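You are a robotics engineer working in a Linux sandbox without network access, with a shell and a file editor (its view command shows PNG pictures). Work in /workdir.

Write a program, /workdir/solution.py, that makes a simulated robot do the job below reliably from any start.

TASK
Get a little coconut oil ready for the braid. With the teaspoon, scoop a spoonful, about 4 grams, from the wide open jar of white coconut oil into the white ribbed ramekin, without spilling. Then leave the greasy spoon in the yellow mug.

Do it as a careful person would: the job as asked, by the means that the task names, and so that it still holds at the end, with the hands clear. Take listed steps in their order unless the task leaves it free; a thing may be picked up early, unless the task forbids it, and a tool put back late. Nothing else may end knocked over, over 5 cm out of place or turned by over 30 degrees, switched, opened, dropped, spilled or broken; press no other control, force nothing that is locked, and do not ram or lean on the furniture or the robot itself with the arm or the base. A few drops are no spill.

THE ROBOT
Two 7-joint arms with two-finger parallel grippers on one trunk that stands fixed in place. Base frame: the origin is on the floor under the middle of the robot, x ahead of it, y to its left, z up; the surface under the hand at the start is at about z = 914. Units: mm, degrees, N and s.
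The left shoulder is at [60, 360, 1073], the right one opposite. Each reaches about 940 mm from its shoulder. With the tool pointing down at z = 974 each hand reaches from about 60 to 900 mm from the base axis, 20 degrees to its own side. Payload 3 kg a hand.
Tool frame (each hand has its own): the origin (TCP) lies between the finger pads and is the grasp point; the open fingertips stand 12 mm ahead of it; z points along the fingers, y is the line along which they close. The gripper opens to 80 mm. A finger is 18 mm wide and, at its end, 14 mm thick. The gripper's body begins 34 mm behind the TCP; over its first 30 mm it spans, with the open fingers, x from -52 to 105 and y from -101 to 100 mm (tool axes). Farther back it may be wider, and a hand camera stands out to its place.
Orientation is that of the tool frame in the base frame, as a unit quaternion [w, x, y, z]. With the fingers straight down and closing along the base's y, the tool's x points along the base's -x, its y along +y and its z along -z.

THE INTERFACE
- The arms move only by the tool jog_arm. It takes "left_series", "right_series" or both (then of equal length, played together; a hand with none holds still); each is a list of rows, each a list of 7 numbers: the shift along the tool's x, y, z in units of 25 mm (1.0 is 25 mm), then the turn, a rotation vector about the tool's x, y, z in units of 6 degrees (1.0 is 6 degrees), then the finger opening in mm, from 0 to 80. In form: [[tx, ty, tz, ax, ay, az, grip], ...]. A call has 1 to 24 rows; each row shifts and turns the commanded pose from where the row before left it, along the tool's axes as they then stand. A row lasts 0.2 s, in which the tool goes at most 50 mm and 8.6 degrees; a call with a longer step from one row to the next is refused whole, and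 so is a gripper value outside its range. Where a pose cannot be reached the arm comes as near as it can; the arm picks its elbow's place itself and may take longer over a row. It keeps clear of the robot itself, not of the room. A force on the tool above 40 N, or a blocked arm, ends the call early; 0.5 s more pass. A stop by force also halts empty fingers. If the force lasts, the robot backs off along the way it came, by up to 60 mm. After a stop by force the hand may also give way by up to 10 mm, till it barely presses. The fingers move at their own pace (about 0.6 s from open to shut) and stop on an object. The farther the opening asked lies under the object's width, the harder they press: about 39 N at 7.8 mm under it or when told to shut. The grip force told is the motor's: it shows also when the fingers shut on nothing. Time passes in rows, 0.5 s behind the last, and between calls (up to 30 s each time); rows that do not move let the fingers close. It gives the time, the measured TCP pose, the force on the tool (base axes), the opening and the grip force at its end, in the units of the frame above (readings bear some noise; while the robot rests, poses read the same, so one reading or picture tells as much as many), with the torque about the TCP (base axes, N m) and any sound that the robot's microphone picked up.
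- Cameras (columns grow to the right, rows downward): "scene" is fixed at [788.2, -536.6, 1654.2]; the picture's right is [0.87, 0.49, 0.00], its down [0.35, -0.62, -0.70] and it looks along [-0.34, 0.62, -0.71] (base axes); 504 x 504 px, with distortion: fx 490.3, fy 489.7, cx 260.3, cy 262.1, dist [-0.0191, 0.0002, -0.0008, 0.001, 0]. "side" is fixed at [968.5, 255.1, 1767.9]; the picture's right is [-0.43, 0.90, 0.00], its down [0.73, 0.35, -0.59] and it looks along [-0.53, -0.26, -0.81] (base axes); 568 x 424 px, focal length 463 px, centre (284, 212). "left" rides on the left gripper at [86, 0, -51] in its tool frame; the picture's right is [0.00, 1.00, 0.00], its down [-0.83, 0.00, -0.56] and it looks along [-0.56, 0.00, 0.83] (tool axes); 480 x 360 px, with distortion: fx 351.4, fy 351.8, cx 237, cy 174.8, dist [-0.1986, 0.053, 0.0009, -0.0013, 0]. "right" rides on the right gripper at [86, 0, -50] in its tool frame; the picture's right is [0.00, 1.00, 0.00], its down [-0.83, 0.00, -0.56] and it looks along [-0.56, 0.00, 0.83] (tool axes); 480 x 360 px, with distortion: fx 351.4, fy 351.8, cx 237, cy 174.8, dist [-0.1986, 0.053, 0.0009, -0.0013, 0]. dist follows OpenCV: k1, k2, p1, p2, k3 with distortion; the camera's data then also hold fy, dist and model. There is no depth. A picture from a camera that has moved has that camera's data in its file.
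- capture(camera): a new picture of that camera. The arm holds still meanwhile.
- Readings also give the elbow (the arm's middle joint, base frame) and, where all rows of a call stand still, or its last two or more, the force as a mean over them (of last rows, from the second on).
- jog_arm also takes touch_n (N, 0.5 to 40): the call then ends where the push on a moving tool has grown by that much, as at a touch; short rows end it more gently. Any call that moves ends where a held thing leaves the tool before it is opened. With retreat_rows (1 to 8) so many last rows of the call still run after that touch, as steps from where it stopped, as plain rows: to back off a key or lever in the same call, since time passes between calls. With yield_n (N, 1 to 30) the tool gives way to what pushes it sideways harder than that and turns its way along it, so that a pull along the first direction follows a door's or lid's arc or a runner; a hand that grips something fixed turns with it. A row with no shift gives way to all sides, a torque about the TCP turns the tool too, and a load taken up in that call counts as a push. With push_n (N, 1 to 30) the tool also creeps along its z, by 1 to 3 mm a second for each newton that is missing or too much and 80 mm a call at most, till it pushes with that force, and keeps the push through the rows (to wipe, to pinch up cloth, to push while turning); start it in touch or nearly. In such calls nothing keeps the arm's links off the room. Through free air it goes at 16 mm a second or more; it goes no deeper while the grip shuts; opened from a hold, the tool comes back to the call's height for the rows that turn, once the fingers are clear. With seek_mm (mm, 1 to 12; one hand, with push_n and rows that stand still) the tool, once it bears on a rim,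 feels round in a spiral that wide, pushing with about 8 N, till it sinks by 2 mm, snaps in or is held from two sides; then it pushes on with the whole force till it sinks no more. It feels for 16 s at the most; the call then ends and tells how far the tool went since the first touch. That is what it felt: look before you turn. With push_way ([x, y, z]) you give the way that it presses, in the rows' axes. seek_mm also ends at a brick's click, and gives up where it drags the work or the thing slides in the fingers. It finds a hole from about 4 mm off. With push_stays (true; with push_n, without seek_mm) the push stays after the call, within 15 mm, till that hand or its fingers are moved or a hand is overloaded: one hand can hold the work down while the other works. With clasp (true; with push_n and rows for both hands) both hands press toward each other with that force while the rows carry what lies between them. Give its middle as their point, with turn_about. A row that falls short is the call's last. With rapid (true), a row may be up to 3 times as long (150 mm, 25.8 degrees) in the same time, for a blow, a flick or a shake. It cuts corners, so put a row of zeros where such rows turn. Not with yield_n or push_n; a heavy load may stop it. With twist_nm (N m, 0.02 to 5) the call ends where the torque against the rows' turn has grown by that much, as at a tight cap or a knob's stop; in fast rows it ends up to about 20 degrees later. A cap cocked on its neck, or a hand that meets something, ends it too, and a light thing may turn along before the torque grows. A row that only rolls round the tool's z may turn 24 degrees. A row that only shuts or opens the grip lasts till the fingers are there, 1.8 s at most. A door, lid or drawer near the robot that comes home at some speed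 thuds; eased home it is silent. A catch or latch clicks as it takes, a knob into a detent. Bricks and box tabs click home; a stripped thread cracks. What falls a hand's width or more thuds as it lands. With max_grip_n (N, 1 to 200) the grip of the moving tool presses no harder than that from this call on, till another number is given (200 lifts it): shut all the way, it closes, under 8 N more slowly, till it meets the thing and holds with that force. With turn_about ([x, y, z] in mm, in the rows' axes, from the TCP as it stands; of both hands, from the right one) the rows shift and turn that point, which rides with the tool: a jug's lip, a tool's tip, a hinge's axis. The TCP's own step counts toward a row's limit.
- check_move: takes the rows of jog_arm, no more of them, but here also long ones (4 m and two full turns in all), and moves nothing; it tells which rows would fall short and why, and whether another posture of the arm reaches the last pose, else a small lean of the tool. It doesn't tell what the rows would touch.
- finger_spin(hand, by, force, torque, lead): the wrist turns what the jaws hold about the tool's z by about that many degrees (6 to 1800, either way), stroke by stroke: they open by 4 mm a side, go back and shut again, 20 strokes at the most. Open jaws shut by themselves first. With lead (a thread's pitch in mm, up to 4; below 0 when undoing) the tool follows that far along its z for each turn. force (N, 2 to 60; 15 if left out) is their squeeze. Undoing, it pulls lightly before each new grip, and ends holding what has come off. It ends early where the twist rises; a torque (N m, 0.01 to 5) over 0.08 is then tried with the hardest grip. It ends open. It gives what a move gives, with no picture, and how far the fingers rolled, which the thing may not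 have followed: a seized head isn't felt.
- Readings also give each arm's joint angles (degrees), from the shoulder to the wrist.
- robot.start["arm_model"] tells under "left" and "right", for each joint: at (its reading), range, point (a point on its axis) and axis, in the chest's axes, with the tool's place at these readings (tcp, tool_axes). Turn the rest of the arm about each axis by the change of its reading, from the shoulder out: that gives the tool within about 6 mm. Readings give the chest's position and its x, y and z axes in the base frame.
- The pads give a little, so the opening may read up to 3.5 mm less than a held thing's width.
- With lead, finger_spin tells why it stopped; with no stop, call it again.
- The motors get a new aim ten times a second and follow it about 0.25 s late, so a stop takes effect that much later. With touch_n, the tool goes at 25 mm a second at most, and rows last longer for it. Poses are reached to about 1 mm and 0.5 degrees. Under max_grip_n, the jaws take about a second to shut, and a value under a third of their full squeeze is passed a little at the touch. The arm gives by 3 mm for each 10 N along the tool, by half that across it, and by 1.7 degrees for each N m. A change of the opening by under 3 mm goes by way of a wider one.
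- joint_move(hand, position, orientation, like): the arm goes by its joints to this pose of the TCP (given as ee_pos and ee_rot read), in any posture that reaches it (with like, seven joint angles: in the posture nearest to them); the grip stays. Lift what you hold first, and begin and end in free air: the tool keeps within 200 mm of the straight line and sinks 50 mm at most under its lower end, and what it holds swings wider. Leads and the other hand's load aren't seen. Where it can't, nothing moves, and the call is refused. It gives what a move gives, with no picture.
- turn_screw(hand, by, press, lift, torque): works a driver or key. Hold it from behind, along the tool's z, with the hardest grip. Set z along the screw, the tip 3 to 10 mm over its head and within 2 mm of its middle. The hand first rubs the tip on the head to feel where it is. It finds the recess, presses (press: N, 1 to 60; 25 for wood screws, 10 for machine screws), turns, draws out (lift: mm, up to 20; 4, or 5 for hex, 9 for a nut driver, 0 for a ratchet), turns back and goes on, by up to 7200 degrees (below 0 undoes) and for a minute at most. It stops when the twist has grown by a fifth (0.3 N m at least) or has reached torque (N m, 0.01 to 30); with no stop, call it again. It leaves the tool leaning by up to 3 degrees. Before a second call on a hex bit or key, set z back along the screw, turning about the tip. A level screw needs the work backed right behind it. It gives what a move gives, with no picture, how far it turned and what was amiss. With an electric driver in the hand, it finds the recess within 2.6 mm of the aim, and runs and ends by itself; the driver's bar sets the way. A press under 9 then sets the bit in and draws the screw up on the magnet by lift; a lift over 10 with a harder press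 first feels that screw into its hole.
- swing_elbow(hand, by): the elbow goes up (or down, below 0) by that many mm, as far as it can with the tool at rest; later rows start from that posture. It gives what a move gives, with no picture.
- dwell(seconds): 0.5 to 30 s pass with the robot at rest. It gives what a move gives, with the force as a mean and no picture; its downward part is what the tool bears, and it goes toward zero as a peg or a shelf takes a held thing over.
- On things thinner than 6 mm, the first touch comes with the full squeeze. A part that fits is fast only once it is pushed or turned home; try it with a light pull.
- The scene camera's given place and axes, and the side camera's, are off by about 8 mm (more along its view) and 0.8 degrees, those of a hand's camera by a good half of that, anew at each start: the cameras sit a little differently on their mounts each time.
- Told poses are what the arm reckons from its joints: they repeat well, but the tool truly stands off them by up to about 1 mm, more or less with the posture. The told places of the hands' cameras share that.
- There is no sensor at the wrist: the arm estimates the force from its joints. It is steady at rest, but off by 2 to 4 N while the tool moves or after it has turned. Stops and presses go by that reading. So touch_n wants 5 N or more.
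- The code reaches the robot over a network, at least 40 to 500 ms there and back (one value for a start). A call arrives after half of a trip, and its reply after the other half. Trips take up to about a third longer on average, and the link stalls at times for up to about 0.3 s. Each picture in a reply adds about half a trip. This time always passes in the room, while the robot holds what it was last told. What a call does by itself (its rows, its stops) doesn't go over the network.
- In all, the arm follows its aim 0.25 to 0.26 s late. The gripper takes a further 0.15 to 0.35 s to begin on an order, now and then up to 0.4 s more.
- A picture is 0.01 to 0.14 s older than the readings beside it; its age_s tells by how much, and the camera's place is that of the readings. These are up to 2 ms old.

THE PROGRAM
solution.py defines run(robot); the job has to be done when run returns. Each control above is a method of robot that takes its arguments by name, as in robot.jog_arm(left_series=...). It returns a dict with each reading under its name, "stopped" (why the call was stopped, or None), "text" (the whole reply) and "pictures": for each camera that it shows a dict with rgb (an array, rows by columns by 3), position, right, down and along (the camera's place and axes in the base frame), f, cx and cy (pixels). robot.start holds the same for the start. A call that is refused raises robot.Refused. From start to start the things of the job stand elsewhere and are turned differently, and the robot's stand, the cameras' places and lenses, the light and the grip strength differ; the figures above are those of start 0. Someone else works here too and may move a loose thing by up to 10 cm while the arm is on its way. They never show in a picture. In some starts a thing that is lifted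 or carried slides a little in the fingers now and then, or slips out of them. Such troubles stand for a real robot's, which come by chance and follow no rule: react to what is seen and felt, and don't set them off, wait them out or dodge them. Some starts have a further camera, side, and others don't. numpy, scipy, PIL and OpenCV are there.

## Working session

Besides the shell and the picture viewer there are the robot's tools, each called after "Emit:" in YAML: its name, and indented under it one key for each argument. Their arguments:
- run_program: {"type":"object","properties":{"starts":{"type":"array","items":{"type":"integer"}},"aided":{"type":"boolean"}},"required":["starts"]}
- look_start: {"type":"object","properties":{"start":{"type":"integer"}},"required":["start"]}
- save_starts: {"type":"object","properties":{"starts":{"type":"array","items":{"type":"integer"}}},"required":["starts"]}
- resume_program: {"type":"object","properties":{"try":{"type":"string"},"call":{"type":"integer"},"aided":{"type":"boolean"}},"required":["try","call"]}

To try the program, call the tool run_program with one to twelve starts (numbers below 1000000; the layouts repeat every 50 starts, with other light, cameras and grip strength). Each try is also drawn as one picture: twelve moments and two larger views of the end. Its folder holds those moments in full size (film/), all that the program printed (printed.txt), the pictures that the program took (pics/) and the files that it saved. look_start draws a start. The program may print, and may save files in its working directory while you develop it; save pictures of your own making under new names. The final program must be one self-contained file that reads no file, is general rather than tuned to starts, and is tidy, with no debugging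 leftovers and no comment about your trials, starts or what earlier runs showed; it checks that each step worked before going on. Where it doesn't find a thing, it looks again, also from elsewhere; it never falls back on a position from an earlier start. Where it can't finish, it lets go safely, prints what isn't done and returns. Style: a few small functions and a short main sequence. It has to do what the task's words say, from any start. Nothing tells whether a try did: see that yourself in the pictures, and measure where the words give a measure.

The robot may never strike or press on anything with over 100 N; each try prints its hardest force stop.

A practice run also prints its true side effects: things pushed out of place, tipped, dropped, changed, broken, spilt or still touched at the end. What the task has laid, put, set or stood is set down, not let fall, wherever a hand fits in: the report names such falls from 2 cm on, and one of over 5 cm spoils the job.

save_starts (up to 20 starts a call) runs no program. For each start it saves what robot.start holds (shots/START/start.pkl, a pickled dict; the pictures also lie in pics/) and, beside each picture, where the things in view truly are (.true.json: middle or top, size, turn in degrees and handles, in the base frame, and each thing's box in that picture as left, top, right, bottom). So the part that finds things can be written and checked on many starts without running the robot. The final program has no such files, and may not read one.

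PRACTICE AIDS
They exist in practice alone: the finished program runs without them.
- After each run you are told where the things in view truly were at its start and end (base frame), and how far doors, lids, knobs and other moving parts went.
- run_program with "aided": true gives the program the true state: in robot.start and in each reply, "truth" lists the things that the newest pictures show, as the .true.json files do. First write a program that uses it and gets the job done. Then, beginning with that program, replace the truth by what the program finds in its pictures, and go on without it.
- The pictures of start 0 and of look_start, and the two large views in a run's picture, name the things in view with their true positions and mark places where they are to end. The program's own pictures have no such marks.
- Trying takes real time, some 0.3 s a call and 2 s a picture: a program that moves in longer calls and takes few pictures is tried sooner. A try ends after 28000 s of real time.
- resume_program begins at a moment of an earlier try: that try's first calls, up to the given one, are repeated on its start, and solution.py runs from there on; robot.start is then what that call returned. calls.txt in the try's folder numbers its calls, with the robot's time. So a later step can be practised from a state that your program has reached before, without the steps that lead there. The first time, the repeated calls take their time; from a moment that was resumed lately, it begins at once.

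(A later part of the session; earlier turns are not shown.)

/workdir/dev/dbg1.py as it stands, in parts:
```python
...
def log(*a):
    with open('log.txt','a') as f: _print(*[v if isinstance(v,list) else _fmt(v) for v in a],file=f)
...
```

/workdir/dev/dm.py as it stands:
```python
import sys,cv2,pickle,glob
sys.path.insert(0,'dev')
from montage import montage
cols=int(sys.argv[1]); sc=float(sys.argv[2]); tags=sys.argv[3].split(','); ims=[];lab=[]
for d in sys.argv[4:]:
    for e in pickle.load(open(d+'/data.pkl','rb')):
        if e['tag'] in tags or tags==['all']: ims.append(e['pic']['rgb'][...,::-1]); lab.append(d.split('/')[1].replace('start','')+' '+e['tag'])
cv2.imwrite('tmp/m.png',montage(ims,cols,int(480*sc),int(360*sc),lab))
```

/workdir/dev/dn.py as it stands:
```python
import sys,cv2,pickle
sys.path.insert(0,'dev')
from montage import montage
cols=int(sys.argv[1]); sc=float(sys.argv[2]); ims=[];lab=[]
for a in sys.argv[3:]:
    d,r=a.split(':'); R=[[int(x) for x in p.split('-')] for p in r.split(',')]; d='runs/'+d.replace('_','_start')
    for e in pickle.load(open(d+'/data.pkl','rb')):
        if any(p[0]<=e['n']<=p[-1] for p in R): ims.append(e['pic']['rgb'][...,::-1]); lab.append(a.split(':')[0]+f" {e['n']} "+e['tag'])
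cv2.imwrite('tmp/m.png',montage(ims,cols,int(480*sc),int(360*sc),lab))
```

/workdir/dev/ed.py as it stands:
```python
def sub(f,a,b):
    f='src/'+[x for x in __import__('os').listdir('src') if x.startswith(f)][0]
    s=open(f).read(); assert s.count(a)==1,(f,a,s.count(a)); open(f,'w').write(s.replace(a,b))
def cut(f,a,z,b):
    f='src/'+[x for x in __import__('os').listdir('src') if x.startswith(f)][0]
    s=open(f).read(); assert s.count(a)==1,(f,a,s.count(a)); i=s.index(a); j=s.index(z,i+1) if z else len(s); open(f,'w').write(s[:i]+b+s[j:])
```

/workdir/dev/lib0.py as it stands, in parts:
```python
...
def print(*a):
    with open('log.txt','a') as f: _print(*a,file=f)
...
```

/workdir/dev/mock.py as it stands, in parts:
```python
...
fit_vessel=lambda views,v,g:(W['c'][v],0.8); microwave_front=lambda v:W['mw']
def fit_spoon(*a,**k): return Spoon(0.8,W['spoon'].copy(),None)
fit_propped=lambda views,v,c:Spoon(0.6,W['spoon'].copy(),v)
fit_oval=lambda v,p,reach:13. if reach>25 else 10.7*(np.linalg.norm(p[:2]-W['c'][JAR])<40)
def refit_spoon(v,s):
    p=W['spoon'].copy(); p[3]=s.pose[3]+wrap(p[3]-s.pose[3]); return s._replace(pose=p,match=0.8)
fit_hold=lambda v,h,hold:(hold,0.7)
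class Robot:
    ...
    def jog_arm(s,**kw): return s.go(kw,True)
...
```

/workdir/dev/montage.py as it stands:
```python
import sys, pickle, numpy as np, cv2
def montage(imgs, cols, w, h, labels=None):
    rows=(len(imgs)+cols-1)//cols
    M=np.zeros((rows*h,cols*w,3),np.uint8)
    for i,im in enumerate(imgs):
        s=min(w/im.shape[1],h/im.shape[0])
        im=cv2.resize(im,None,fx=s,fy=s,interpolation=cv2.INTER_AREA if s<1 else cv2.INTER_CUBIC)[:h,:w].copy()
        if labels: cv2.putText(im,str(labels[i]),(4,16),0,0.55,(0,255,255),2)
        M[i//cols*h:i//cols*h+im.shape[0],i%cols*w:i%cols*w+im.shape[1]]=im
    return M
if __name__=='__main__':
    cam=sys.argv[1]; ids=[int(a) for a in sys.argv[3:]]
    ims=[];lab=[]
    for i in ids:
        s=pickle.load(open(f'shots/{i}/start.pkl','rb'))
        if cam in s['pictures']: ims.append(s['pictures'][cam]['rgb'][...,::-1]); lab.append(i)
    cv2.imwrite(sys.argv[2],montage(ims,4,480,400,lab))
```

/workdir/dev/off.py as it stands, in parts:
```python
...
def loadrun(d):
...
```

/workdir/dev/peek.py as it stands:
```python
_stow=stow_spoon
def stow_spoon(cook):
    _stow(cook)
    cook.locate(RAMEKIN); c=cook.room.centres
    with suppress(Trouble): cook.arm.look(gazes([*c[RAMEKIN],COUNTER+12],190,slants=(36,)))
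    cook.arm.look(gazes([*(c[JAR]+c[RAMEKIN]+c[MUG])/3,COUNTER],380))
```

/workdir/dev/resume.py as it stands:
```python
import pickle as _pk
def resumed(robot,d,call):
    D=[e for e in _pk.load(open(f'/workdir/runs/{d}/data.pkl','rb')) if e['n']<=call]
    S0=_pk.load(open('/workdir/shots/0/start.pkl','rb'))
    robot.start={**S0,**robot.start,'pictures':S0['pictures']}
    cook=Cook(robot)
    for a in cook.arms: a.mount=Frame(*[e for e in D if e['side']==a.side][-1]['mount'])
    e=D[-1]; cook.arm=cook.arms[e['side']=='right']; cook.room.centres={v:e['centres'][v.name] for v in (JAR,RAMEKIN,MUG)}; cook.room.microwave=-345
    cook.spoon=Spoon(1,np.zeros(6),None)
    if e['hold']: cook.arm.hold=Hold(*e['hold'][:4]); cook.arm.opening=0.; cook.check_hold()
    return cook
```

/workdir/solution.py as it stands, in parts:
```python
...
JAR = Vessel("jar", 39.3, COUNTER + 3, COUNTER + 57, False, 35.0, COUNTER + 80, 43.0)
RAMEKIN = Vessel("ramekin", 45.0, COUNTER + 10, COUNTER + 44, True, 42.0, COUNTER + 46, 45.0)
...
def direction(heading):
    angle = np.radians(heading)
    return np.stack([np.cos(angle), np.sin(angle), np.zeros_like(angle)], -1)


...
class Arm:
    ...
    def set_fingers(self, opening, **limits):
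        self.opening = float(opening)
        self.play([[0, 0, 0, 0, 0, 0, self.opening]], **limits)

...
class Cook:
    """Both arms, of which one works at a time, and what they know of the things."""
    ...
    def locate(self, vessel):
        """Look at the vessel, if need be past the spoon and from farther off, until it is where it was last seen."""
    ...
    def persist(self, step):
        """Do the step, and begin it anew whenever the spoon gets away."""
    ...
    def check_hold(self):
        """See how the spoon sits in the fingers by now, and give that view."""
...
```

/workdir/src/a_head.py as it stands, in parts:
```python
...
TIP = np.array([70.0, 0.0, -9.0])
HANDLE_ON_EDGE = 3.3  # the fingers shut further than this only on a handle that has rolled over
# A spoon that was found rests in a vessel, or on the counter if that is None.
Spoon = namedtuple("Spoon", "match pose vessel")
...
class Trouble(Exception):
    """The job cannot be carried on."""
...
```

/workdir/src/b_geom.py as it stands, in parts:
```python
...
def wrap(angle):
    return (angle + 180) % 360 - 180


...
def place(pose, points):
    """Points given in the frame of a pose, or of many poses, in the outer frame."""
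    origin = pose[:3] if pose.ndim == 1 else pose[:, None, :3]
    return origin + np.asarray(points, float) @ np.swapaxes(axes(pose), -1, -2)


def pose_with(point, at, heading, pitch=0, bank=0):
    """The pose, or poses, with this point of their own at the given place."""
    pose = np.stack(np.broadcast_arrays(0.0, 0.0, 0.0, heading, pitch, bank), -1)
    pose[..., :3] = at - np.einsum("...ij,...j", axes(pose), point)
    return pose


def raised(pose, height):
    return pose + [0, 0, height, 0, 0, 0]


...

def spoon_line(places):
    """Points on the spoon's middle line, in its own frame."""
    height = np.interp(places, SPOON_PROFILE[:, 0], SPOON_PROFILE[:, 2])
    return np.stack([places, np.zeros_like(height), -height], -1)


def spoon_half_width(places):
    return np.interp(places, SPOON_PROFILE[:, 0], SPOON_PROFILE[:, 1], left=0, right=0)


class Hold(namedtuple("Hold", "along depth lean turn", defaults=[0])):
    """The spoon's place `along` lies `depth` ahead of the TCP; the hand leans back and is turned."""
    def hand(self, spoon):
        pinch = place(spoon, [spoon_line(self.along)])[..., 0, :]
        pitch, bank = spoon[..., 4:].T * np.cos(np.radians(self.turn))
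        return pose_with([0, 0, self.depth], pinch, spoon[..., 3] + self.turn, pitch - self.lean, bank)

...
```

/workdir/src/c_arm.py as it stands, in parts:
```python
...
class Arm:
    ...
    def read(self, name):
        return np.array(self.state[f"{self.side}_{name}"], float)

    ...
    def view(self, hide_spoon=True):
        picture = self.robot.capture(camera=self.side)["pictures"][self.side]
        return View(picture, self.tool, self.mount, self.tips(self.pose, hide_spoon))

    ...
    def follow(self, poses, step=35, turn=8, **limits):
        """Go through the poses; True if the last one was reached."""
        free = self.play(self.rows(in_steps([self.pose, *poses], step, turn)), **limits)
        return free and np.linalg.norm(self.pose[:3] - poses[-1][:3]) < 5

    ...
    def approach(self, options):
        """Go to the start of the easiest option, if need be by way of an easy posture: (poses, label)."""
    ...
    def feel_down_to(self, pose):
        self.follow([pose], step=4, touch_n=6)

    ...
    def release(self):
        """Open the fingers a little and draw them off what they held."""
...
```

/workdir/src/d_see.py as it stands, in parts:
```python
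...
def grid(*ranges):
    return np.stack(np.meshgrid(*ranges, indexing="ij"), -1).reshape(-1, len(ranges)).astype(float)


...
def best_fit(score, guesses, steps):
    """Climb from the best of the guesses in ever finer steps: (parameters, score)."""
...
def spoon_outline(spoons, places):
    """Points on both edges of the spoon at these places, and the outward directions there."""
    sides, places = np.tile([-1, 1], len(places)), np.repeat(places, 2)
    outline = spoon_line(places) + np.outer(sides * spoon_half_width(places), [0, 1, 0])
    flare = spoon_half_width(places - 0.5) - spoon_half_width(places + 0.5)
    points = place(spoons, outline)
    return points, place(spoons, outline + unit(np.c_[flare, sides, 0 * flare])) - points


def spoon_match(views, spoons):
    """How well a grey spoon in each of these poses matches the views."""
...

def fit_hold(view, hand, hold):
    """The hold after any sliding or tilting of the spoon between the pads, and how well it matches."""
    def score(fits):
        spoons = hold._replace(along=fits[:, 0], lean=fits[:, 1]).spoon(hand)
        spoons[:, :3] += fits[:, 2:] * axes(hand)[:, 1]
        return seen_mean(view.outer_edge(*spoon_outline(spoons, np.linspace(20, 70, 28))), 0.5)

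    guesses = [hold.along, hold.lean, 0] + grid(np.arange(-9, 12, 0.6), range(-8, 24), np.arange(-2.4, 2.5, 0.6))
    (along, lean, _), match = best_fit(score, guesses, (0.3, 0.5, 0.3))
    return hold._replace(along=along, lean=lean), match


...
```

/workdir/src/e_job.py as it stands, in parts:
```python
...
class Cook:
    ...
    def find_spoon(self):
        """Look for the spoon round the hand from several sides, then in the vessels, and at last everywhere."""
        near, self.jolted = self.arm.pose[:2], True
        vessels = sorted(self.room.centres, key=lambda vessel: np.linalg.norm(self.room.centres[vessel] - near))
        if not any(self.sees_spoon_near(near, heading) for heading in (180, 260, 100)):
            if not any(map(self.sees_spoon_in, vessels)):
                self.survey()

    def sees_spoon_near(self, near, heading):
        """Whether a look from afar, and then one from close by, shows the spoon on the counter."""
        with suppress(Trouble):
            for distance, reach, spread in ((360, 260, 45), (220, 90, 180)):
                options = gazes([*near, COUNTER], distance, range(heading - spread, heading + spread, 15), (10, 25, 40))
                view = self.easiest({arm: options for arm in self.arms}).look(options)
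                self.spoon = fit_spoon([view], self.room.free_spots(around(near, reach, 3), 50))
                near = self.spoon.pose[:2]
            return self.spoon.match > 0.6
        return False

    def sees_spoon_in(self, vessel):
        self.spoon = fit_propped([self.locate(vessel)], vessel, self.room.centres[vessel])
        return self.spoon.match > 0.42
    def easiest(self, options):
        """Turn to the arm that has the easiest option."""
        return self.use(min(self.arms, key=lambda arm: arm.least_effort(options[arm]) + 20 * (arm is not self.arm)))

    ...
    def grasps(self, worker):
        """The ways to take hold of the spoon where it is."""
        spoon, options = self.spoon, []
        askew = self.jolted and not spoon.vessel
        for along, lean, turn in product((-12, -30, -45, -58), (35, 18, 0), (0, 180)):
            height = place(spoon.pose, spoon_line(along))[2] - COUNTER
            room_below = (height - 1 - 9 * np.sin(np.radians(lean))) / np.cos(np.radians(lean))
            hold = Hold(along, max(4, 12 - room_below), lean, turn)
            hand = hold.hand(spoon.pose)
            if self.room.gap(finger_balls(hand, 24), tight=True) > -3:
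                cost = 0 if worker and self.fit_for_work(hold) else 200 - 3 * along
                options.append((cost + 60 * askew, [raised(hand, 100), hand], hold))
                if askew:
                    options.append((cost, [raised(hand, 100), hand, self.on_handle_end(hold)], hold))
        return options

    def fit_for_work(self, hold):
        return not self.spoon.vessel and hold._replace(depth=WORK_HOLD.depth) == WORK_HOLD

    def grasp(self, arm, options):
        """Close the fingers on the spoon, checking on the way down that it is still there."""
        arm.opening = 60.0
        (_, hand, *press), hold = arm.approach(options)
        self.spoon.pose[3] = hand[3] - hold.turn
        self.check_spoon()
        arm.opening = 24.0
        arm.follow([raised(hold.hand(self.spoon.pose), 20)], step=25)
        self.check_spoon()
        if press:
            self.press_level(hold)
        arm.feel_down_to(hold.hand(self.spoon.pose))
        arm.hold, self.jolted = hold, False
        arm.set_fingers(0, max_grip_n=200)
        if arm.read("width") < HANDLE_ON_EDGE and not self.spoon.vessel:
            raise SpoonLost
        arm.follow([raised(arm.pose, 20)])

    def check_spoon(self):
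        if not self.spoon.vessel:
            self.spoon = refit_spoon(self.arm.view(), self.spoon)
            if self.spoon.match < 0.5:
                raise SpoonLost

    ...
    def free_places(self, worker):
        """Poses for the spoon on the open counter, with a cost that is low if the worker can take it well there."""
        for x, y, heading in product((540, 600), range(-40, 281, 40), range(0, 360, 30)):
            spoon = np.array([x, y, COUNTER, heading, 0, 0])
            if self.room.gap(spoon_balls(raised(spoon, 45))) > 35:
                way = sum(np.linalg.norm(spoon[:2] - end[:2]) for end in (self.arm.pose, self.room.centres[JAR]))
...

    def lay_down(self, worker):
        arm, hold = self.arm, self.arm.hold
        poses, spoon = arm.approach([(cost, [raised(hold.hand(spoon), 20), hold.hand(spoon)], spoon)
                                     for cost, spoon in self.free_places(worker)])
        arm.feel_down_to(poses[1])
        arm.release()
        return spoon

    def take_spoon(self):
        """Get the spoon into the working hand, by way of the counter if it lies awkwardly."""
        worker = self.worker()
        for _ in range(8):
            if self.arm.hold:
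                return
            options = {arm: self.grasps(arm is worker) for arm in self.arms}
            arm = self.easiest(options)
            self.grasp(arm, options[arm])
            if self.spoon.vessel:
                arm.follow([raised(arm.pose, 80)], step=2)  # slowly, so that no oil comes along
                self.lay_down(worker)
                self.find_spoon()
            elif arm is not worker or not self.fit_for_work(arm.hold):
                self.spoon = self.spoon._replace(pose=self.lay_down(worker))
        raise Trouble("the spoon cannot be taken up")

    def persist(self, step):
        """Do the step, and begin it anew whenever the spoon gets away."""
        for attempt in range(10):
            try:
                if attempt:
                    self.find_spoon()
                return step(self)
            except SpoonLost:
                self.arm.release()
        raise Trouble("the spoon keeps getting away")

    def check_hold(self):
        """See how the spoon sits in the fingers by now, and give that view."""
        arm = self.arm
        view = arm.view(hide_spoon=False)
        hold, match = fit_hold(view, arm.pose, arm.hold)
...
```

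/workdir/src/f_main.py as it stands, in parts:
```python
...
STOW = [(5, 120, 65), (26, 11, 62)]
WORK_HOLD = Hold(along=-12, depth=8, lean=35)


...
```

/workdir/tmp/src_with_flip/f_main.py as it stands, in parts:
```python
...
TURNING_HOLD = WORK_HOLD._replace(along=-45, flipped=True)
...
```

```bash
cd /workdir && cat > /tmp/e.py <<'E'
exec(open('dev/ed.py').read())
sub('a','''HANDLE_ON_EDGE = ''','''FACE_DOWN = np.array([0, 0, 15, 0, -4, 180])  # adds to the pose of a lying spoon
HANDLE_ON_EDGE = ''')
sub('b','''def spoon_line(places):''','''def face_down(spoon):
    return spoon[..., 5] > 90


def spoon_line(places):''')
sub('b','''        pitch, bank = spoon[..., 4:].T * np.cos(np.radians(self.turn))
''','''        pitch, bank = wrap(2 * spoon[..., 4:].T) / 2 * np.cos(np.radians(self.turn))
''')
sub('d','''    outline = spoon_line(places) + np.outer(sides * spoon_half_width(places), [0, 1, 0])
''','''    shown = np.where(face_down(spoons[0]) & (places > 24), 0.78, 1)  # the back of the bowl mirrors wood at its edge
    outline = spoon_line(places) + np.outer(sides * shown * spoon_half_width(places), [0, 1, 0])
''')
sub('e','''                near = self.spoon.pose[:2]
            return self.spoon.match > 0.6
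''','''                near = self.spoon.pose[:2]
            turned = refit_spoon(view, self.spoon.pose + FACE_DOWN)
            if turned.match > self.spoon.match + 0.05:
                self.spoon = turned
            return self.spoon.match > 0.6
''')
cut('d','def refit_spoon','def fit_hold','''def refit_spoon(view, pose):
    """The lying spoon, looked for only close to this pose."""
    guesses = pose + grid(range(-10, 11, 2), range(-10, 11, 2), [0], range(-8, 9, 2), [0], [0])
    pose, match = best_fit(lambda poses: spoon_match([view], poses), guesses, (1, 1, 0, 1, 0, 0))
    return Spoon(match, pose, None)


''')
sub('e','refit_spoon(self.arm.view(), self.spoon)','refit_spoon(self.arm.view(), self.spoon.pose)')
sub('e','askew = self.jolted and not spoon.vessel','askew = self.jolted and not spoon.vessel and not face_down(spoon.pose)')
sub('e','worker and self.fit_for_work(hold)','worker and self.is_wanted(hold)')
cut('e','    def fit_for_work','    def grasp(','''    def is_wanted(self, hold):
        """Whether this is the hold for the work or, if the spoon lies face down, for turning it over."""
        wanted = TURNING_HOLD if face_down(self.spoon.pose) else WORK_HOLD
        return not self.spoon.vessel and hold._replace(depth=wanted.depth) == wanted

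''')
cut('e','    def lay_down','    def persist','''    def lay_down(self, worker):
        arm, options = self.arm, []
        for cost, spoon in self.free_places(worker):
            spoon += FACE_DOWN * face_down(self.spoon.pose)
            options.append((cost, [raised(arm.hold.hand(spoon), 20), arm.hold.hand(spoon)], spoon))
        poses, spoon = arm.approach(options)
        arm.feel_down_to(poses[1])
        arm.release()
        self.spoon = self.spoon._replace(pose=spoon)

    def turn_over(self):
        """Stand the spoon on its tip past upright, then lower the handle, which pivots in a light grip."""
        arm, options = self.arm, []
        rise, pitch = np.transpose([(6, 68), (-9, 68), (-9, 55), (-9, 40), (-7, 20), (-1, 4)])
        for cost, spoon in self.free_places(arm):
            spoons = pose_with(TIP, place(spoon, TIP) + np.outer(rise, [0, 0, 1]), spoon[3], pitch)
            options.append((cost, arm.hold._replace(turn=180, lean=-2 * pitch).hand(spoons), None))
        poses, _ = arm.approach(options)
        arm.follow(poses[1:], step=6, turn=4, max_grip_n=5)
        arm.release()

    def take_spoon(self):
        """Get the spoon into the working hand, by way of the counter if it lies awkwardly."""
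        worker = self.worker()
        for _ in range(8):
            if self.arm.hold:
                return
            options = {arm: self.grasps(arm is worker) for arm in self.arms}
            arm = self.easiest(options)
            self.grasp(arm, options[arm])
            if self.spoon.vessel:
                arm.follow([raised(arm.pose, 80)], step=2)  # slowly, so that no oil comes along
                self.lay_down(worker)
                self.find_spoon()
            elif arm is not worker or not self.is_wanted(arm.hold):
                self.lay_down(worker)
            elif face_down(self.spoon.pose):
                self.turn_over()
                self.find_spoon()
        raise Trouble("the spoon cannot be taken up")

''')
sub('f','WORK_HOLD = Hold(along=-12, depth=8, lean=35)\n','WORK_HOLD, TURNING_HOLD = Hold(along=-12, depth=8, lean=35), Hold(along=-45, depth=4, lean=35)\n')
E
python /tmp/e.py && python - <<'E'
s=open('/workdir/dev/mock.py').read()
s=s.replace('''def fit_spoon(*a,**k): return Spoon(0.8,W['spoon'].copy(),None)''','''def fit_spoon(*a,**k): return Spoon(0.8,np.r_[W['spoon'][:2],914,W['spoon'][3],0,0],None)''')
s=s.replace('''    p=W['spoon'].copy(); p[3]=s.pose[3]+wrap(p[3]-s.pose[3]); return s._replace(pose=p,match=0.8)''','''    p=s.copy(); p[:2]=W['spoon'][:2]; p[3]=s[3]+wrap(W['spoon'][3]-s[3]); return Spoon((0.9 if W['flipped'] else 0.8) if face_down(s)==W['flipped'] else 0.4,p,None)''')
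open('/workdir/dev/mock.py','w').write(s)
E
(python dev/mock.py f 0 1 2 3 4 5 6 7 8 9 > tmp/a.txt 2>&1 & python dev/mock.py f 10 11 12 13 14 15 16 17 18 19 > tmp/b.txt 2>&1; wait; cat tmp/a.txt tmp/b.txt | grep -v -e "^A spoonful" -e "^The spoon is" | head -24)
cat > dev/t39.py <<'E'
exec(open('dev/off.py').read())
up=[];down=[]
for d in sys.argv[1:]:
    for e in loadrun(d):
        t=e['truth'].get('teaspoon')
        if e['tag'] in('find_spoon','grasp') and t and t['centre'][2]<925 and e['n']<126:
            p=np.r_[t['centre'][:2],914,t['yaw'],0,0]
            if 170<np.linalg.norm(e['view'].origin-p[:3])<260:
                a=refit_spoon(e['view'],p); b=refit_spoon(e['view'],a.pose+FACE_DOWN)
                if a.match>0.45: (down if t.get('tilt',0)>90 else up).append(round(float(b.match-a.match),2))
print(len(up),sorted(up)[-8:],sorted(down))
E
python dev/t39.py runs/03[478]* runs/029* runs/030*
```

```text
0 gL gL lL gR tR gR  right gap 8 fore 53 span 690 twist 128 bend 34 t 166
1 gL gL lL gR tR gR  right gap 9 fore 70 span 677 twist 135 bend 47 t 164
2 gR gL lL gR tR gR  right gap 9 fore 39 span 696 twist 154 bend 33 t 173
3 gL gL lL gR tR gR  right gap 9 fore 45 span 691 twist 126 bend 63 t 171
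4 gL gL lL gR tR gR  right gap 9 fore 83 span 690 twist 154 bend 36 t 170
5 gR gL lL gR tR gR  right gap 3 fore 30 span 697 twist 153 bend 53 t 172
6 gL gL lL gR tR gR  right gap 9 fore 54 span 717 twist 140 bend 48 t 173
7 gR gL lL gR tR gR  right gap 9 fore 29 span 696 twist 144 bend 63 t 166
8 gL gL lL gR tR gR  right gap 9 fore 69 span 715 twist 122 bend 51 t 175
9 gR gR tR gR  right gap 9 fore 72 span 690 twist 131 bend 34 t 165
10 gR gL lL gR tR gR  right gap 9 fore 62 span 697 twist 153 bend 55 t 169
11 gR gR tR gR  right gap 9 fore 33 span 722 twist 150 bend 30 t 169
12 gL gL lL gR tR gR  right gap 9 fore 73 span 719 twist 125 bend 28 t 164
13 gL gL lL gR tR gR  right gap 9 fore 44 span 690 twist 122 bend 46 t 172
14 gL gL lL gR tR gR  right gap 9 fore 56 span 690 twist 139 bend 57 t 174
15 gR gR lR gR tR gR  right gap 9 fore 52 span 697 twist 145 bend 34 t 172
16 gL gL lL gR tR gR  right gap 9 fore 58 span 690 twist 135 bend 45 t 181
17 gR gR lR gR tR gR  right gap 9 fore 37 span 720 twist 153 bend 58 t 185
18 gR gL lL gR tR gR  right gap 9 fore 41 span 691 twist 144 bend 44 t 188
19 gL gL lL gR tR gR  right gap 9 fore 49 span 690 twist 128 bend 34 t 160
70 [-0.04, -0.03, -0.03, -0.03, 0.0, -0.0, 0.02, 0.03] [0.11, 0.12, 0.13, 0.14, 0.16, 0.16, 0.18, 0.2, 0.2]
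```

```bash
cd /workdir && python - <<'E'
exec(open('dev/ed.py').read())
sub('e','self.spoon.match + 0.05','self.spoon.match + 0.07')
E
cat > dev/r1.py <<'E'
def run(robot):
    cook=resumed(robot,'038_start166',67); cook.arm.hold=None; cook.arm.opening=80.; cook.room.microwave=-390
    cook.find_spoon()
    cook.persist(Cook.take_spoon)
    cook.check_hold()
E
cat src/*.py dev/resume.py dev/r1.py dev/dbg1.py > solution.py; sed -n '65,69p' runs/038_start166/calls.txt | cut -c1-100
```

```text
65 117.0 s jog_arm
66 118.2 s jog_arm
67 120.2 s jog_arm
68 120.3 s check_move
69 125.0 s jog_arm
```

Emit:
resume_program:
  try: "038_start166"
  call: 67
  aided: true

```text
start 166: the program ran to its end; ended at 223 s after 61 calls; force stops 0; side effects: spoon is still touched; picture: runs/039_start166/film.png
truly, at the start (base frame, mm): teaspoon middle [622.0, 435.0, 921.0], turned -68.0 degrees; coconut oil jar middle [570.0, -207.0, 954.0], turned 179.0 degrees; oil dish middle [649.0, -24.0, 937.0], turned -37.0 degrees; mug middle [746.0, -264.0, 961.0], turned -76.0 degrees; popcorn key middle [545.0, -398.0, 1092.0], slid to -0.0 (shut 0.0, open 2.0); potato key middle [524.0, -398.0, 1092.0], slid to -0.0 (shut 0.0, open 2.0); drink key middle [545.0, -398.0, 1078.0], slid to -0.0 (shut 0.0, open 2.0); plate key middle [524.0, -398.0, 1078.0], slid to -0.0 (shut 0.0, open 2.0); veg key middle [503.0, -398.0, 1078.0], slid to -0.0 (shut 0.0, open 2.0); reheat key middle [545.0, -398.0, 1064.0], slid to -0.0 (shut 0.0, open 2.0); soften key middle [524.0, -398.0, 1064.0], slid to -0.0 (shut 0.0, open 2.0); melt key middle [503.0, -398.0, 1064.0], slid to -0.0 (shut 0.0, open 2.0); ten second key middle [545.0, -398.0, 1050.0], slid to -0.0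 (shut 0.0, open 2.0); thirty second key middle [524.0, -398.0, 1050.0], slid to -0.0 (shut 0.0, open 2.0); one minute key middle [503.0, -398.0, 1050.0], slid to -0.0 (shut 0.0, open 2.0); one key middle [545.0, -398.0, 1030.0], slid to -0.0 (shut 0.0, open 2.0)
truly, at the end (base frame, mm): teaspoon middle [533.0, 210.0, 941.0], turned 119.0 degrees; coconut oil jar middle [570.0, -207.0, 954.0], turned 179.0 degrees; oil dish middle [649.0, -24.0, 937.0], turned -37.0 degrees; mug middle [746.0, -264.0, 961.0], turned -76.0 degrees; oil brush middle [920.0, 165.0, 918.0], turned -177.0 degrees; coconut oil lid middle [860.0, 400.0, 920.0], turned -180.0 degrees; coconut oil lump middle [945.0, 275.0, 930.0]; melting dish middle [945.0, 275.0, 929.0], turned -180.0 degrees
truly, parts that move: popcorn key slides from 0 (shut) to 2 (open) mm: -0 at the start, -0 to -0 on the way, -0 at the end; potato key slides from 0 (shut) to 2 (open) mm: -0 at the start, -0 to -0 on the way, -0 at the end; drink key slides from 0 (shut) to 2 (open) mm: -0 at the start, -0 to -0 on the way, -0 at the end; plate key slides from 0 (shut) to 2 (open) mm: -0 at the start, -0 to -0 on the way, -0 at the end; veg key slides from 0 (shut) to 2 (open) mm: -0 at the start, -0 to -0 on the way, -0 at the end; reheat key slides from 0 (shut) to 2 (open) mm: -0 at the start, -0 to -0 on the way, -0 at the end; soften key slides from 0 (shut) to 2 (open) mm: -0 at the start, -0 to -0 on the way, -0 at the end; melt key slides from 0 (shut) to 2 (open) mm: -0 at the start, -0 to -0 on the way, -0 at the end
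```

```bash
cd /workdir; cat runs/039_start166/log.txt | sed 's/np.float64(\([-0-9.]*\))/\1/g; s/\.0\([],) ]\)/\1/g; s/, /,/g; s/ e -[0-9]* q.*//' | grep -v swing | cut -c1-150; python dev/dn.py 5 0.7 039_166:1-90
```

```text
> find_spoon call 0
    2 r 125.4 20 [540,17,1188] [165,-24] w 80 F [3,6,-4]
 spoon (0.65,[533.2,2.1,914,295.3,0,0],None) mid [533.2,2.1,921] true [535,1,922] yaw -63 tilt 176
    5 r 128.7 5 [550,-2,1050] [165,-24] w 80 F [2,5,-4]
 spoon (0.51,[530.2,7.2,914,294.2,0,0],None) mid [530.2,7.2,921] true [535,1,922] yaw -63 tilt 176
 refit 0.78 [534.3,0.4,929,297.4,-4,180] true [535,1,922] yaw -63 tilt 176
> grasp right [24] call 6
 chose right (-45,4,35,0) effort 0.0
    8 r 136.5 17 [513,43,1031] [-63,-39] w 60 F [0,1,0]
 refit 0.78 [536.6,-1.6,929,297.1,-4,180] true [535,1,922] yaw -63 tilt 176
    10 r 138.2 4 [514,41,953] [-63,-39] w 24 F [0,0,0]
 refit 0.89 [536.7,-2.1,929,297.6,-4,180] true [535,1,922] yaw -63 tilt 176
    12 r 140.3 6 [515,40,932] [-62,-39] w 24 F [1,0,1]
    13 r 141.5 1 [515,40,932] [-62,-39] w 8.2 F [0,0,1]
    14 r 142.3 1 [515,39,952] [-62,-39] w 8.2 F [0,-1,0]
> turn_over call 14
    16 r 145.7 15 [511,99,1004] [-62,-11] w 0 F [-1,1,-1]
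STOP 16 stopped in row 11 (right hand): the held thing left the tool; the commanded pose is now the measured one
    17 r 146.9 1 [510,100,1004] [-62,-11] w 15 F [0,1,1]
    18 r 148.8 6 [508,104,1078] [-62,-11] w 15 F [1,1,0]
> find_spoon call 18
    20 r 153.6 19 [503,107,1187] [150,-24] w 79.7 F [0,5,-5]
 spoon (0.6,[520.3,48.6,914,295.3,0,0],None) mid [520.3,48.6,921] true [523,48,922] yaw -62 tilt 176
    23 r 156.7 5 [538,40,1050] [150,-24] w 79.7 F [0,5,-4]
 spoon (0.59,[520.1,50.1,914,294.5,0,0],None) mid [520.1,50.1,921] true [523,48,922] yaw -62 tilt 176
 refit 0.8 [522.7,47.2,929,297.5,-4,180] true [523,48,922] yaw -62 tilt 176
> grasp right [24] call 24
 chose right (-45,4,35,0) effort 0.0
    26 r 164.3 19 [500,89,1031] [-63,-39] w 59.7 F [0,-1,0]
 refit 0.82 [524.1,45.9,929,297.3,-4,180] true [523,48,922] yaw -62 tilt 176
    28 r 166 4 [502,88,953] [-63,-39] w 23.7 F [0,-1,1]
 refit 0.91 [524.2,45.2,929,297.6,-4,180] true [523,48,922] yaw -62 tilt 176
    30 r 168.1 6 [502,88,932] [-63,-39] w 23.7 F [1,2,0]
    31 r 169.3 1 [502,88,932] [-63,-39] w 8.3 F [2,1,1]
    32 r 170.1 1 [502,87,952] [-63,-39] w 8.3 F [1,0,0]
> turn_over call 32
    34 r 174.5 16 [532,216,1036] [-60,68] w 8.2 F [2,4,1]
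    36 r 180.3 15 [548,185,994] [-60,46] w 8.8 F [2,3,1]
    37 r 183.9 15 [563,161,928] [-60,4] w 8.6 F [1,2,3]
    38 r 185 1 [562,161,927] [-60,4] w 14.7 F [1,2,1]
    39 r 186.9 6 [563,159,1002] [-60,4] w 14.7 F [0,1,2]
> find_spoon call 39
    40 r 191.9 22 [330,-401,1299] [-180,0] w 80 F [2,4,-5]
    42 l 195.7 11 [557,160,1188] [-180,-24] w 80 F [2,-3,3] e 322 q [9,12,11,84,6,107,21]
 spoon (0.92,[530.6,208.2,914,119.2,0,0],None) mid [530.6,208.2,921] true [534,210,921] yaw 119 tilt 5
    45 l 199.7 5 [551,208,1050] [-180,-24] w 80 F [2,0,5] e 332 q [6,10,9,107,4,87,15]
 spoon (0.94,[532.6,208.8,914,119.5,0,0],None) mid [532.6,208.8,921] true [534,210,921] yaw 119 tilt 5
 refit 0.73 [532.6,211.1,929,115.8,-4,180] true [534,210,921] yaw 119 tilt 5
    47 l 204.1 12 [331,402,1299] [180,0] w 80 F [2,-2,5] e 364 q [-1,-47,-4,126,-3,102,-5]
> grasp right [48] call 47
 chose right (-12,7.86,35,0) effort 32.0
    49 r 209.5 23 [542,193,1026] [119,-35] w 60 F [3,7,-4]
 refit 0.91 [533.5,210.4,914,118.8,0,0] true [534,210,921] yaw 119 tilt 5
    51 r 211.7 4 [543,196,950] [119,-35] w 40.8 F [3,7,-5]
 refit 0.9 [533.9,210.5,914,118.4,0,0] true [534,210,921] yaw 119 tilt 5
> press_level (-12,7.86,35,0) call 52
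    53 r 214.6 1 [542,196,950] [118,-35] w 0.3 F [3,7,-5]
    54 r 216.4 6 [562,156,939] [118,-35] w 0.3 F [2,6,-6]
    55 r 218.1 3 [563,157,932] [119,-35] w 0.3 F [0,0,2]
STOP 55 stopped in row 3 (right hand): the force on the tool changed by as much as was asked; the commanded pose now l
    56 r 219.3 3 [542,196,949] [118,-35] w 24.3 F [1,0,0]
 refit 0.93 [533.3,210.1,914,118.8,0,0] true [533,210,921] yaw 119 tilt 0
    58 r 221.2 5 [541,195,930] [118,-35] w 24.3 F [-1,1,0]
    59 r 222.4 1 [541,195,930] [119,-35] w 6.1 F [-1,1,-1]
    60 r 223.2 1 [540,196,950] [119,-35] w 6.1 F [-2,1,-1]
> check_hold call 60
 hold (-12.86,7.86,34.69) match 0.73 mid [532.1,210.8,941.6] [119,-0.2,-0.1] true [533,210,941] yaw 119 tilt 0
END 223.2 true [533,210,941] yaw 119 tilt 0
```

View /workdir/tmp/m.png

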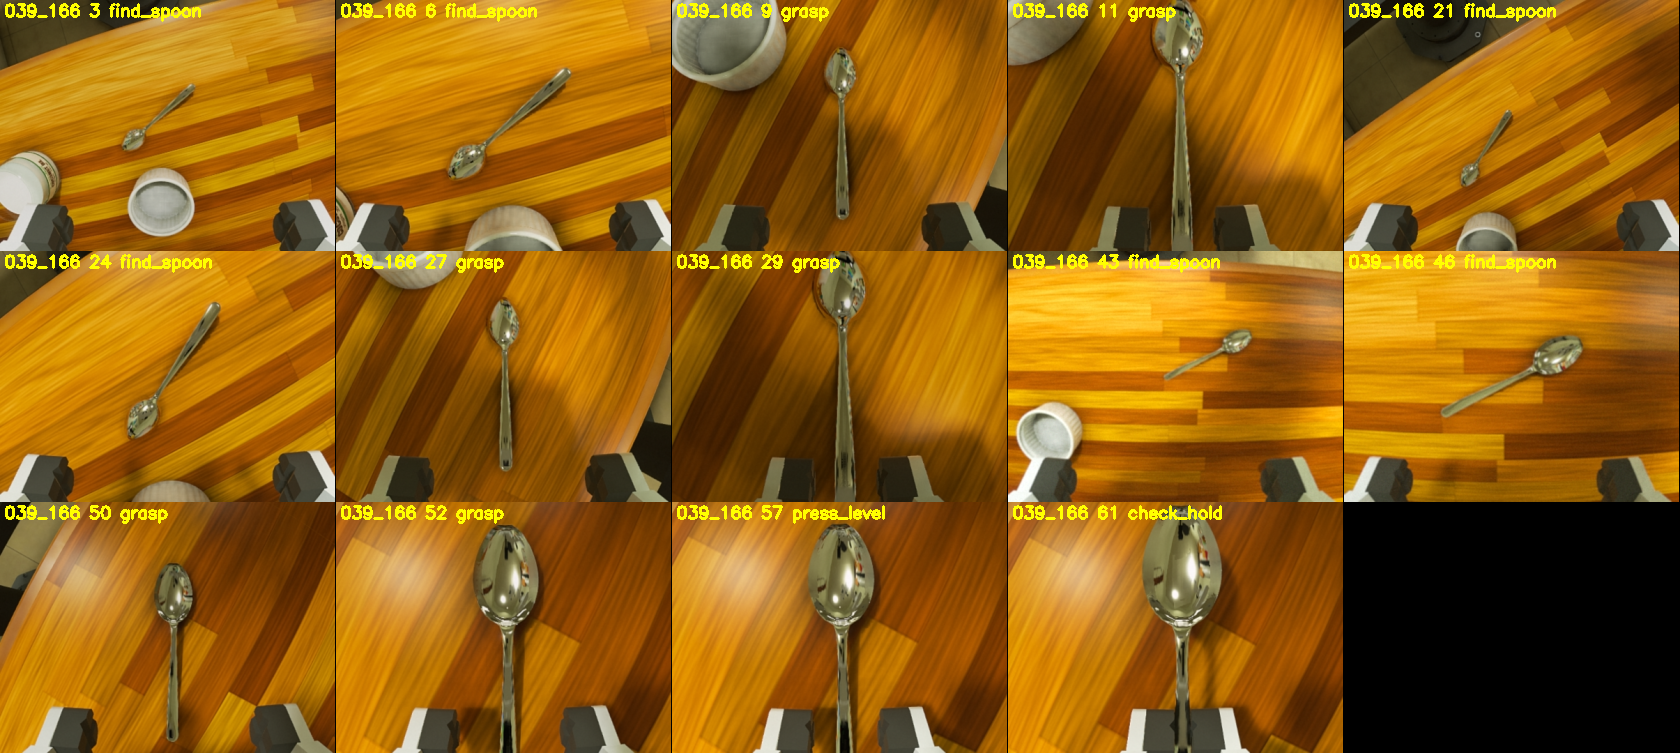

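```bash
cd /workdir && cat > dev/r2.py <<'E'
def drop_over(cook,vessel,shift=(0,0,0)):
    done=[]
    def step(c):
        if not done:
            done.append(1); c.locate(vessel); a=c.arm
            p=a.pose; p[:3]+=shift[0]*direction(p[3])+shift[1]*direction(p[3]+90)+[0,0,shift[2]]; a.follow([p])
            log('DROP',vessel,a.hold.spoon(a.pose))
            a.state=a.robot.jog_arm(**{a.side+'_series':[[0,0,0,0,0,0,20]]}); a.set_fingers(0)
        c.take_spoon()
    cook.persist(step)
def run(robot):
    cook=resumed(robot,'038_start160',44); cook.room.microwave=-390
    try:
        drop_over(cook,RAMEKIN,(0,0,-25))
        drop_over(cook,JAR,(0,0,-10))
        cook.persist(serve_oil); cook.persist(stow_spoon)
    except Trouble as t: print(t)
E
cat src/*.py dev/peek.py dev/resume.py dev/r2.py dev/dbg1.py > solution.py; cat > dev/ll.sh <<'E'
#!/bin/bash
cat $1/log.txt | sed 's/np.float64(\([-0-9.]*\))/\1/g; s/\.0\([],) ]\)/\1/g; s/, /,/g; s/ e -\?[0-9]* q.*//' | grep -v swing | cut -c1-150
E
chmod +x dev/ll.sh
```

```text
(no output)
```

Emit:
resume_program:
  try: "038_start160"
  call: 44
  aided: true

```text
start 160: the program crashed; ended at 82 s after 5 calls; force stops 0; side effects: none; picture: runs/040_start160/film.png
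truly, at the start (base frame, mm): teaspoon middle [503.0, 282.0, 921.0], turned 169.0 degrees; coconut oil jar middle [581.0, -67.0, 954.0], turned -12.0 degrees; oil dish middle [745.0, -94.0, 937.0], turned 87.0 degrees; mug middle [561.0, -190.0, 961.0], turned 165.0 degrees; popcorn key middle [545.0, -398.0, 1092.0], slid to -0.0 (shut 0.0, open 2.0); potato key middle [524.0, -398.0, 1092.0], slid to -0.0 (shut 0.0, open 2.0); drink key middle [545.0, -398.0, 1078.0], slid to -0.0 (shut 0.0, open 2.0); plate key middle [524.0, -398.0, 1078.0], slid to -0.0 (shut 0.0, open 2.0); veg key middle [503.0, -398.0, 1078.0], slid to -0.0 (shut 0.0, open 2.0); reheat key middle [545.0, -398.0, 1064.0], slid to -0.0 (shut 0.0, open 2.0); soften key middle [524.0, -398.0, 1064.0], slid to -0.0 (shut 0.0, open 2.0); melt key middle [502.0, -398.0, 1064.0], slid to -0.0 (shut 0.0, open 2.0); ten second key middle [545.0, -398.0, 1050.0], slid to -0.0 (shut 0.0, open 2.0); thirty second key middle [524.0, -398.0, 1050.0], slid to -0.0 (shut 0.0, open 2.0); one minute key middle [502.0, -398.0, 1050.0], slid to -0.0 (shut 0.0, open 2.0); one key middle [545.0, -398.0, 1030.0], slid to -0.0 (shut 0.0, open 2.0)
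truly, at the end (base frame, mm): teaspoon middle [540.0, 161.0, 921.0], turned 149.0 degrees; coconut oil jar middle [581.0, -67.0, 954.0], turned -12.0 degrees; oil dish middle [745.0, -94.0, 937.0], turned 87.0 degrees; mug middle [561.0, -190.0, 961.0], turned 165.0 degrees; oil brush middle [920.0, 165.0, 918.0], turned -177.0 degrees; microwave door middle [750.0, -411.0, 1055.0], turned to -0.0 degrees (shut 0.0, open 100.0); stop key middle [544.0, -398.0, 985.0], slid to -0.0 (shut 0.0, open 2.0); door release button middle [523.0, -396.0, 956.0], slid to -0.0 (shut 0.0, open 5.0); coconut oil lump middle [945.0, 275.0, 930.0]; melting dish middle [945.0, 275.0, 929.0], turned 180.0 degrees; second kitchen chest drawer middle [644.0, 154.0, 640.0], slid to 0.0 (shut 0.0, open 455.0)
truly, parts that move: popcorn key slides from 0 (shut) to 2 (open) mm: -0 at the start, -0 to -0 on the way, -0 at the end; potato key slides from 0 (shut) to 2 (open) mm: -0 at the start, -0 to -0 on the way, -0 at the end; drink key slides from 0 (shut) to 2 (open) mm: -0 at the start, -0 to -0 on the way, -0 at the end; plate key slides from 0 (shut) to 2 (open) mm: -0 at the start, -0 to -0 on the way, -0 at the end; veg key slides from 0 (shut) to 2 (open) mm: -0 at the start, -0 to -0 on the way, -0 at the end; reheat key slides from 0 (shut) to 2 (open) mm: -0 at the start, -0 to -0 on the way, -0 at the end; soften key slides from 0 (shut) to 2 (open) mm: -0 at the start, -0 to -0 on the way, -0 at the end; melt key slides from 0 (shut) to 2 (open) mm: -0 at the start, -0 to -0 on the way, -0 at the end
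Traceback (most recent call last):
  File "solution.py", line 1076, in run
    try: _run(Spy(robot))
         ~~~~^^^^^^^^^^^^
  File "solution.py", line 986, in run
    drop_over(cook,RAMEKIN,(0,0,-25))
    ~~~~~~~~~^^^^^^^^^^^^^^^^^^^^^^^^
  File "solution.py", line 982, in drop_over
    cook.persist(step)
    ~~~~~~~~~~~~^^^^^^
  File "solution.py", line 814, in persist
    return step(self)
  File "solution.py", line 979, in step
    log('DROP',vessel,a.hold.spoon(a.pose))
                      ^^^^^^^^^^^^
AttributeError: 'NoneType' object has no attribute 'spoon'
```

```bash
cd /workdir && sed -i "s/cook.room.microwave=-390$/cook.room.microwave=-390; cook.arm.hold=WORK_HOLD; cook.arm.opening=0./" dev/r2.py && cat src/*.py dev/peek.py dev/resume.py dev/r2.py dev/dbg1.py > solution.py
```

```text
(no output)
```

Emit:
resume_program:
  try: "038_start160"
  call: 44
  aided: true

```text
start 160: the program ran to its end; ended at 371 s after 172 calls; force stops 0; side effects: none; picture: runs/041_start160/film.png
truly, at the start (base frame, mm): teaspoon middle [503.0, 282.0, 921.0], turned 169.0 degrees; coconut oil jar middle [581.0, -67.0, 954.0], turned -12.0 degrees; oil dish middle [745.0, -94.0, 937.0], turned 87.0 degrees; mug middle [561.0, -190.0, 961.0], turned 165.0 degrees; popcorn key middle [545.0, -398.0, 1092.0], slid to -0.0 (shut 0.0, open 2.0); potato key middle [524.0, -398.0, 1092.0], slid to -0.0 (shut 0.0, open 2.0); drink key middle [545.0, -398.0, 1078.0], slid to -0.0 (shut 0.0, open 2.0); plate key middle [524.0, -398.0, 1078.0], slid to -0.0 (shut 0.0, open 2.0); veg key middle [503.0, -398.0, 1078.0], slid to -0.0 (shut 0.0, open 2.0); reheat key middle [545.0, -398.0, 1064.0], slid to -0.0 (shut 0.0, open 2.0); soften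 key middle [524.0, -398.0, 1064.0], slid to -0.0 (shut 0.0, open 2.0); melt key middle [502.0, -398.0, 1064.0], slid to -0.0 (shut 0.0, open 2.0); ten second key middle [545.0, -398.0, 1050.0], slid to -0.0 (shut 0.0, open 2.0); thirty second key middle [524.0, -398.0, 1050.0], slid to -0.0 (shut 0.0, open 2.0); one minute key middle [502.0, -398.0, 1050.0], slid to -0.0 (shut 0.0, open 2.0); one key middle [545.0, -398.0, 1030.0], slid to -0.0 (shut 0.0, open 2.0)
truly, at the end (base frame, mm): teaspoon middle [601.0, -81.0, 980.0], turned 151.0 degrees; coconut oil jar middle [581.0, -67.0, 954.0], turned -12.0 degrees; oil dish middle [745.0, -94.0, 937.0], turned 87.0 degrees; mug middle [561.0, -190.0, 961.0], turned 165.0 degrees; popcorn key middle [545.0, -398.0, 1092.0], slid to -0.0 (shut 0.0, open 2.0); potato key middle [524.0, -398.0, 1092.0], slid to -0.0 (shut 0.0, open 2.0); pizza key middle [503.0, -398.0, 1092.0], slid to -0.0 (shut 0.0, open 2.0); drink key middle [545.0, -398.0, 1078.0], slid to -0.0 (shut 0.0, open 2.0); plate key middle [524.0, -398.0, 1078.0], slid to -0.0 (shut 0.0, open 2.0); veg key middle [503.0, -398.0, 1078.0], slid to -0.0 (shut 0.0, open 2.0); reheat key middle [545.0, -398.0, 1064.0], slid to -0.0 (shut 0.0, open 2.0); soften key middle [524.0, -398.0, 1064.0], slid to -0.0 (shut 0.0, open 2.0); melt key middle [502.0, -398.0, 1064.0], slid to -0.0 (shut 0.0, open 2.0); ten second key middle [545.0, -398.0, 1050.0], slid to -0.0 (shut 0.0, open 2.0); thirty second key middle [524.0, -398.0, 1050.0], slid to -0.0 (shut 0.0, open 2.0); one minute key middle [502.0, -398.0, 1050.0], slid to -0.0 (shut 0.0, open 2.0)
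truly, parts that move: popcorn key slides from 0 (shut) to 2 (open) mm: -0 at the start, -0 to -0 on the way, -0 at the end; potato key slides from 0 (shut) to 2 (open) mm: -0 at the start, -0 to -0 on the way, -0 at the end; drink key slides from 0 (shut) to 2 (open) mm: -0 at the start, -0 to -0 on the way, -0 at the end; plate key slides from 0 (shut) to 2 (open) mm: -0 at the start, -0 to -0 on the way, -0 at the end; veg key slides from 0 (shut) to 2 (open) mm: -0 at the start, -0 to -0 on the way, -0 at the end; reheat key slides from 0 (shut) to 2 (open) mm: -0 at the start, -0 to -0 on the way, -0 at the end; soften key slides from 0 (shut) to 2 (open) mm: -0 at the start, -0 to -0 on the way, -0 at the end; melt key slides from 0 (shut) to 2 (open) mm: -0 at the start, -0 to -0 on the way, -0 at the end
the spoon, the jar, the ramekin and the mug are not all to be seen
```

```bash
cd /workdir; dev/ll.sh runs/041_start160 | grep -v -e "^    " -e "^> locate" -e " vessel .* match 0.[5-9]" -e " vessel .* match 1" -e align | sed 's/ (\([0-9.]*\),\[[^]]*\]/ (\1/' | cut -c1-120; python dev/dm.py 7 0.5 find_spoon,locate_jar,locate_ramekin runs/041_start160
```

```text
DROP ramekin [729.8,-75.4,992.1,299.8,5.7,0.1]
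> find_spoon call 11
 spoon (0.58,None) mid [735.8,-49,921] true [726,-67,956] yaw -62 tilt 29
 spoon (0.53,None) mid [719,-65.3,921] true [726,-67,956] yaw -62 tilt 29
 refit 0.49 [721.8,-72.2,929,299.5,-4,180] true [726,-67,956] yaw -62 tilt 29
 spoon (0.6,None) mid [734.3,-44.2,921] true [726,-67,956] yaw -62 tilt 29
 spoon (0.52,None) mid [720.2,-65.3,921] true [726,-67,956] yaw -62 tilt 29
 refit 0.48 [719.7,-67.1,929,298.5,-4,180] true [726,-67,956] yaw -62 tilt 29
 spoon (0.23,None) mid [554.7,-297.6,921] true [726,-67,956] yaw -62 tilt 29
 spoon (0.06,None) mid [469.3,-197.7,921] true [726,-67,956] yaw -62 tilt 29
 refit 0.06 [466.4,-206,929,99,-4,180] true [726,-67,956] yaw -62 tilt 29
> sees_spoon_in ramekin call 30
 propped (0.68,'ramekin') mid [724.5,-62.4,954.5] true [726,-67,956] yaw -62 tilt 29
> grasp right [18] call 34
 chose right (-30,4,0,180) effort 39.68
> lay_down right call 48
 chose right [600,80,914,330,0,0] effort 0.0
STOP 52 stopped in row 5 (right hand): the force on the tool changed by as much as was asked; the commanded pose now l
> find_spoon call 56
 spoon (0.91,None) mid [597.1,78.3,921] true [600,79,921] yaw -31 tilt 0
 spoon (0.93,None) mid [597,78.4,921] true [600,79,921] yaw -31 tilt 0
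 refit 0.87 [601,77.1,929,332,-4,180] true [600,79,921] yaw -31 tilt 0
> grasp right [48] call 64
 chose right (-12,7.86,35,0) effort 0.0
 refit 0.86 [601.3,77.9,914,329.3,0,0] true [600,79,921] yaw -31 tilt 0
 refit 0.95 [600.4,78.6,914,328.6,0,0] true [600,79,921] yaw -31 tilt 0
> press_level (-12,7.86,35,0) call 69
 refit 0.94 [599.8,78.2,914,328.9,0,0] true [599,79,921] yaw -31 tilt 5
DROP jar [559.4,-55,1039.9,330,6,0.2]
> find_spoon call 85
 spoon (0.44,None) mid [697.6,-112.2,921] true [603,-81,983] yaw 150 tilt 114
 spoon (0.32,None) mid [778.7,-74.5,921] true [603,-81,983] yaw 150 tilt 114
 refit 0.32 [786.2,-71.3,929,255.4,-4,180] true [603,-81,983] yaw 150 tilt 114
 spoon (0.4,None) mid [296.3,-119.4,921] true [603,-81,983] yaw 150 tilt 114
 spoon (0.29,None) mid [240.9,-91.1,921] true [603,-81,983] yaw 150 tilt 114
 refit 0.3 [241.4,-96.8,929,133,-4,180] true [603,-81,983] yaw 150 tilt 114
 spoon (0.42,None) mid [643,-109.6,921] true [603,-81,983] yaw 150 tilt 114
 spoon (0.24,None) mid [594.8,-6,921] true [603,-81,983] yaw 150 tilt 114
 refit 0.28 [592.3,-4,929,116.5,-4,180] true [603,-81,983] yaw 150 tilt 114
> sees_spoon_in jar call 103
 propped (0.35,'jar') mid [583.6,-29.3,988.7] true [603,-81,983] yaw 150 tilt 114
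> sees_spoon_in mug call 106
 propped (0.39,'mug') mid [554.8,-144.3,1002.3] true [603,-81,983] yaw 150 tilt 114
> sees_spoon_in ramekin call 109
 propped (0.34,'ramekin') mid [754.9,-49,954.5] true [601,-81,980] yaw 151 tilt 120
> survey call 112
 spoon (0.27,None) mid [393.2,220.5,921] true [601,-81,980] yaw 151 tilt 120
 spoon (0.23,None) mid [396.7,-117.2,921] true [601,-81,980] yaw 151 tilt 120
 spoon (0.26,None) mid [394.6,-235.1,921] true [601,-81,980] yaw 151 tilt 120
END 370.9 true [601,-81,980] yaw 151 tilt 120
```

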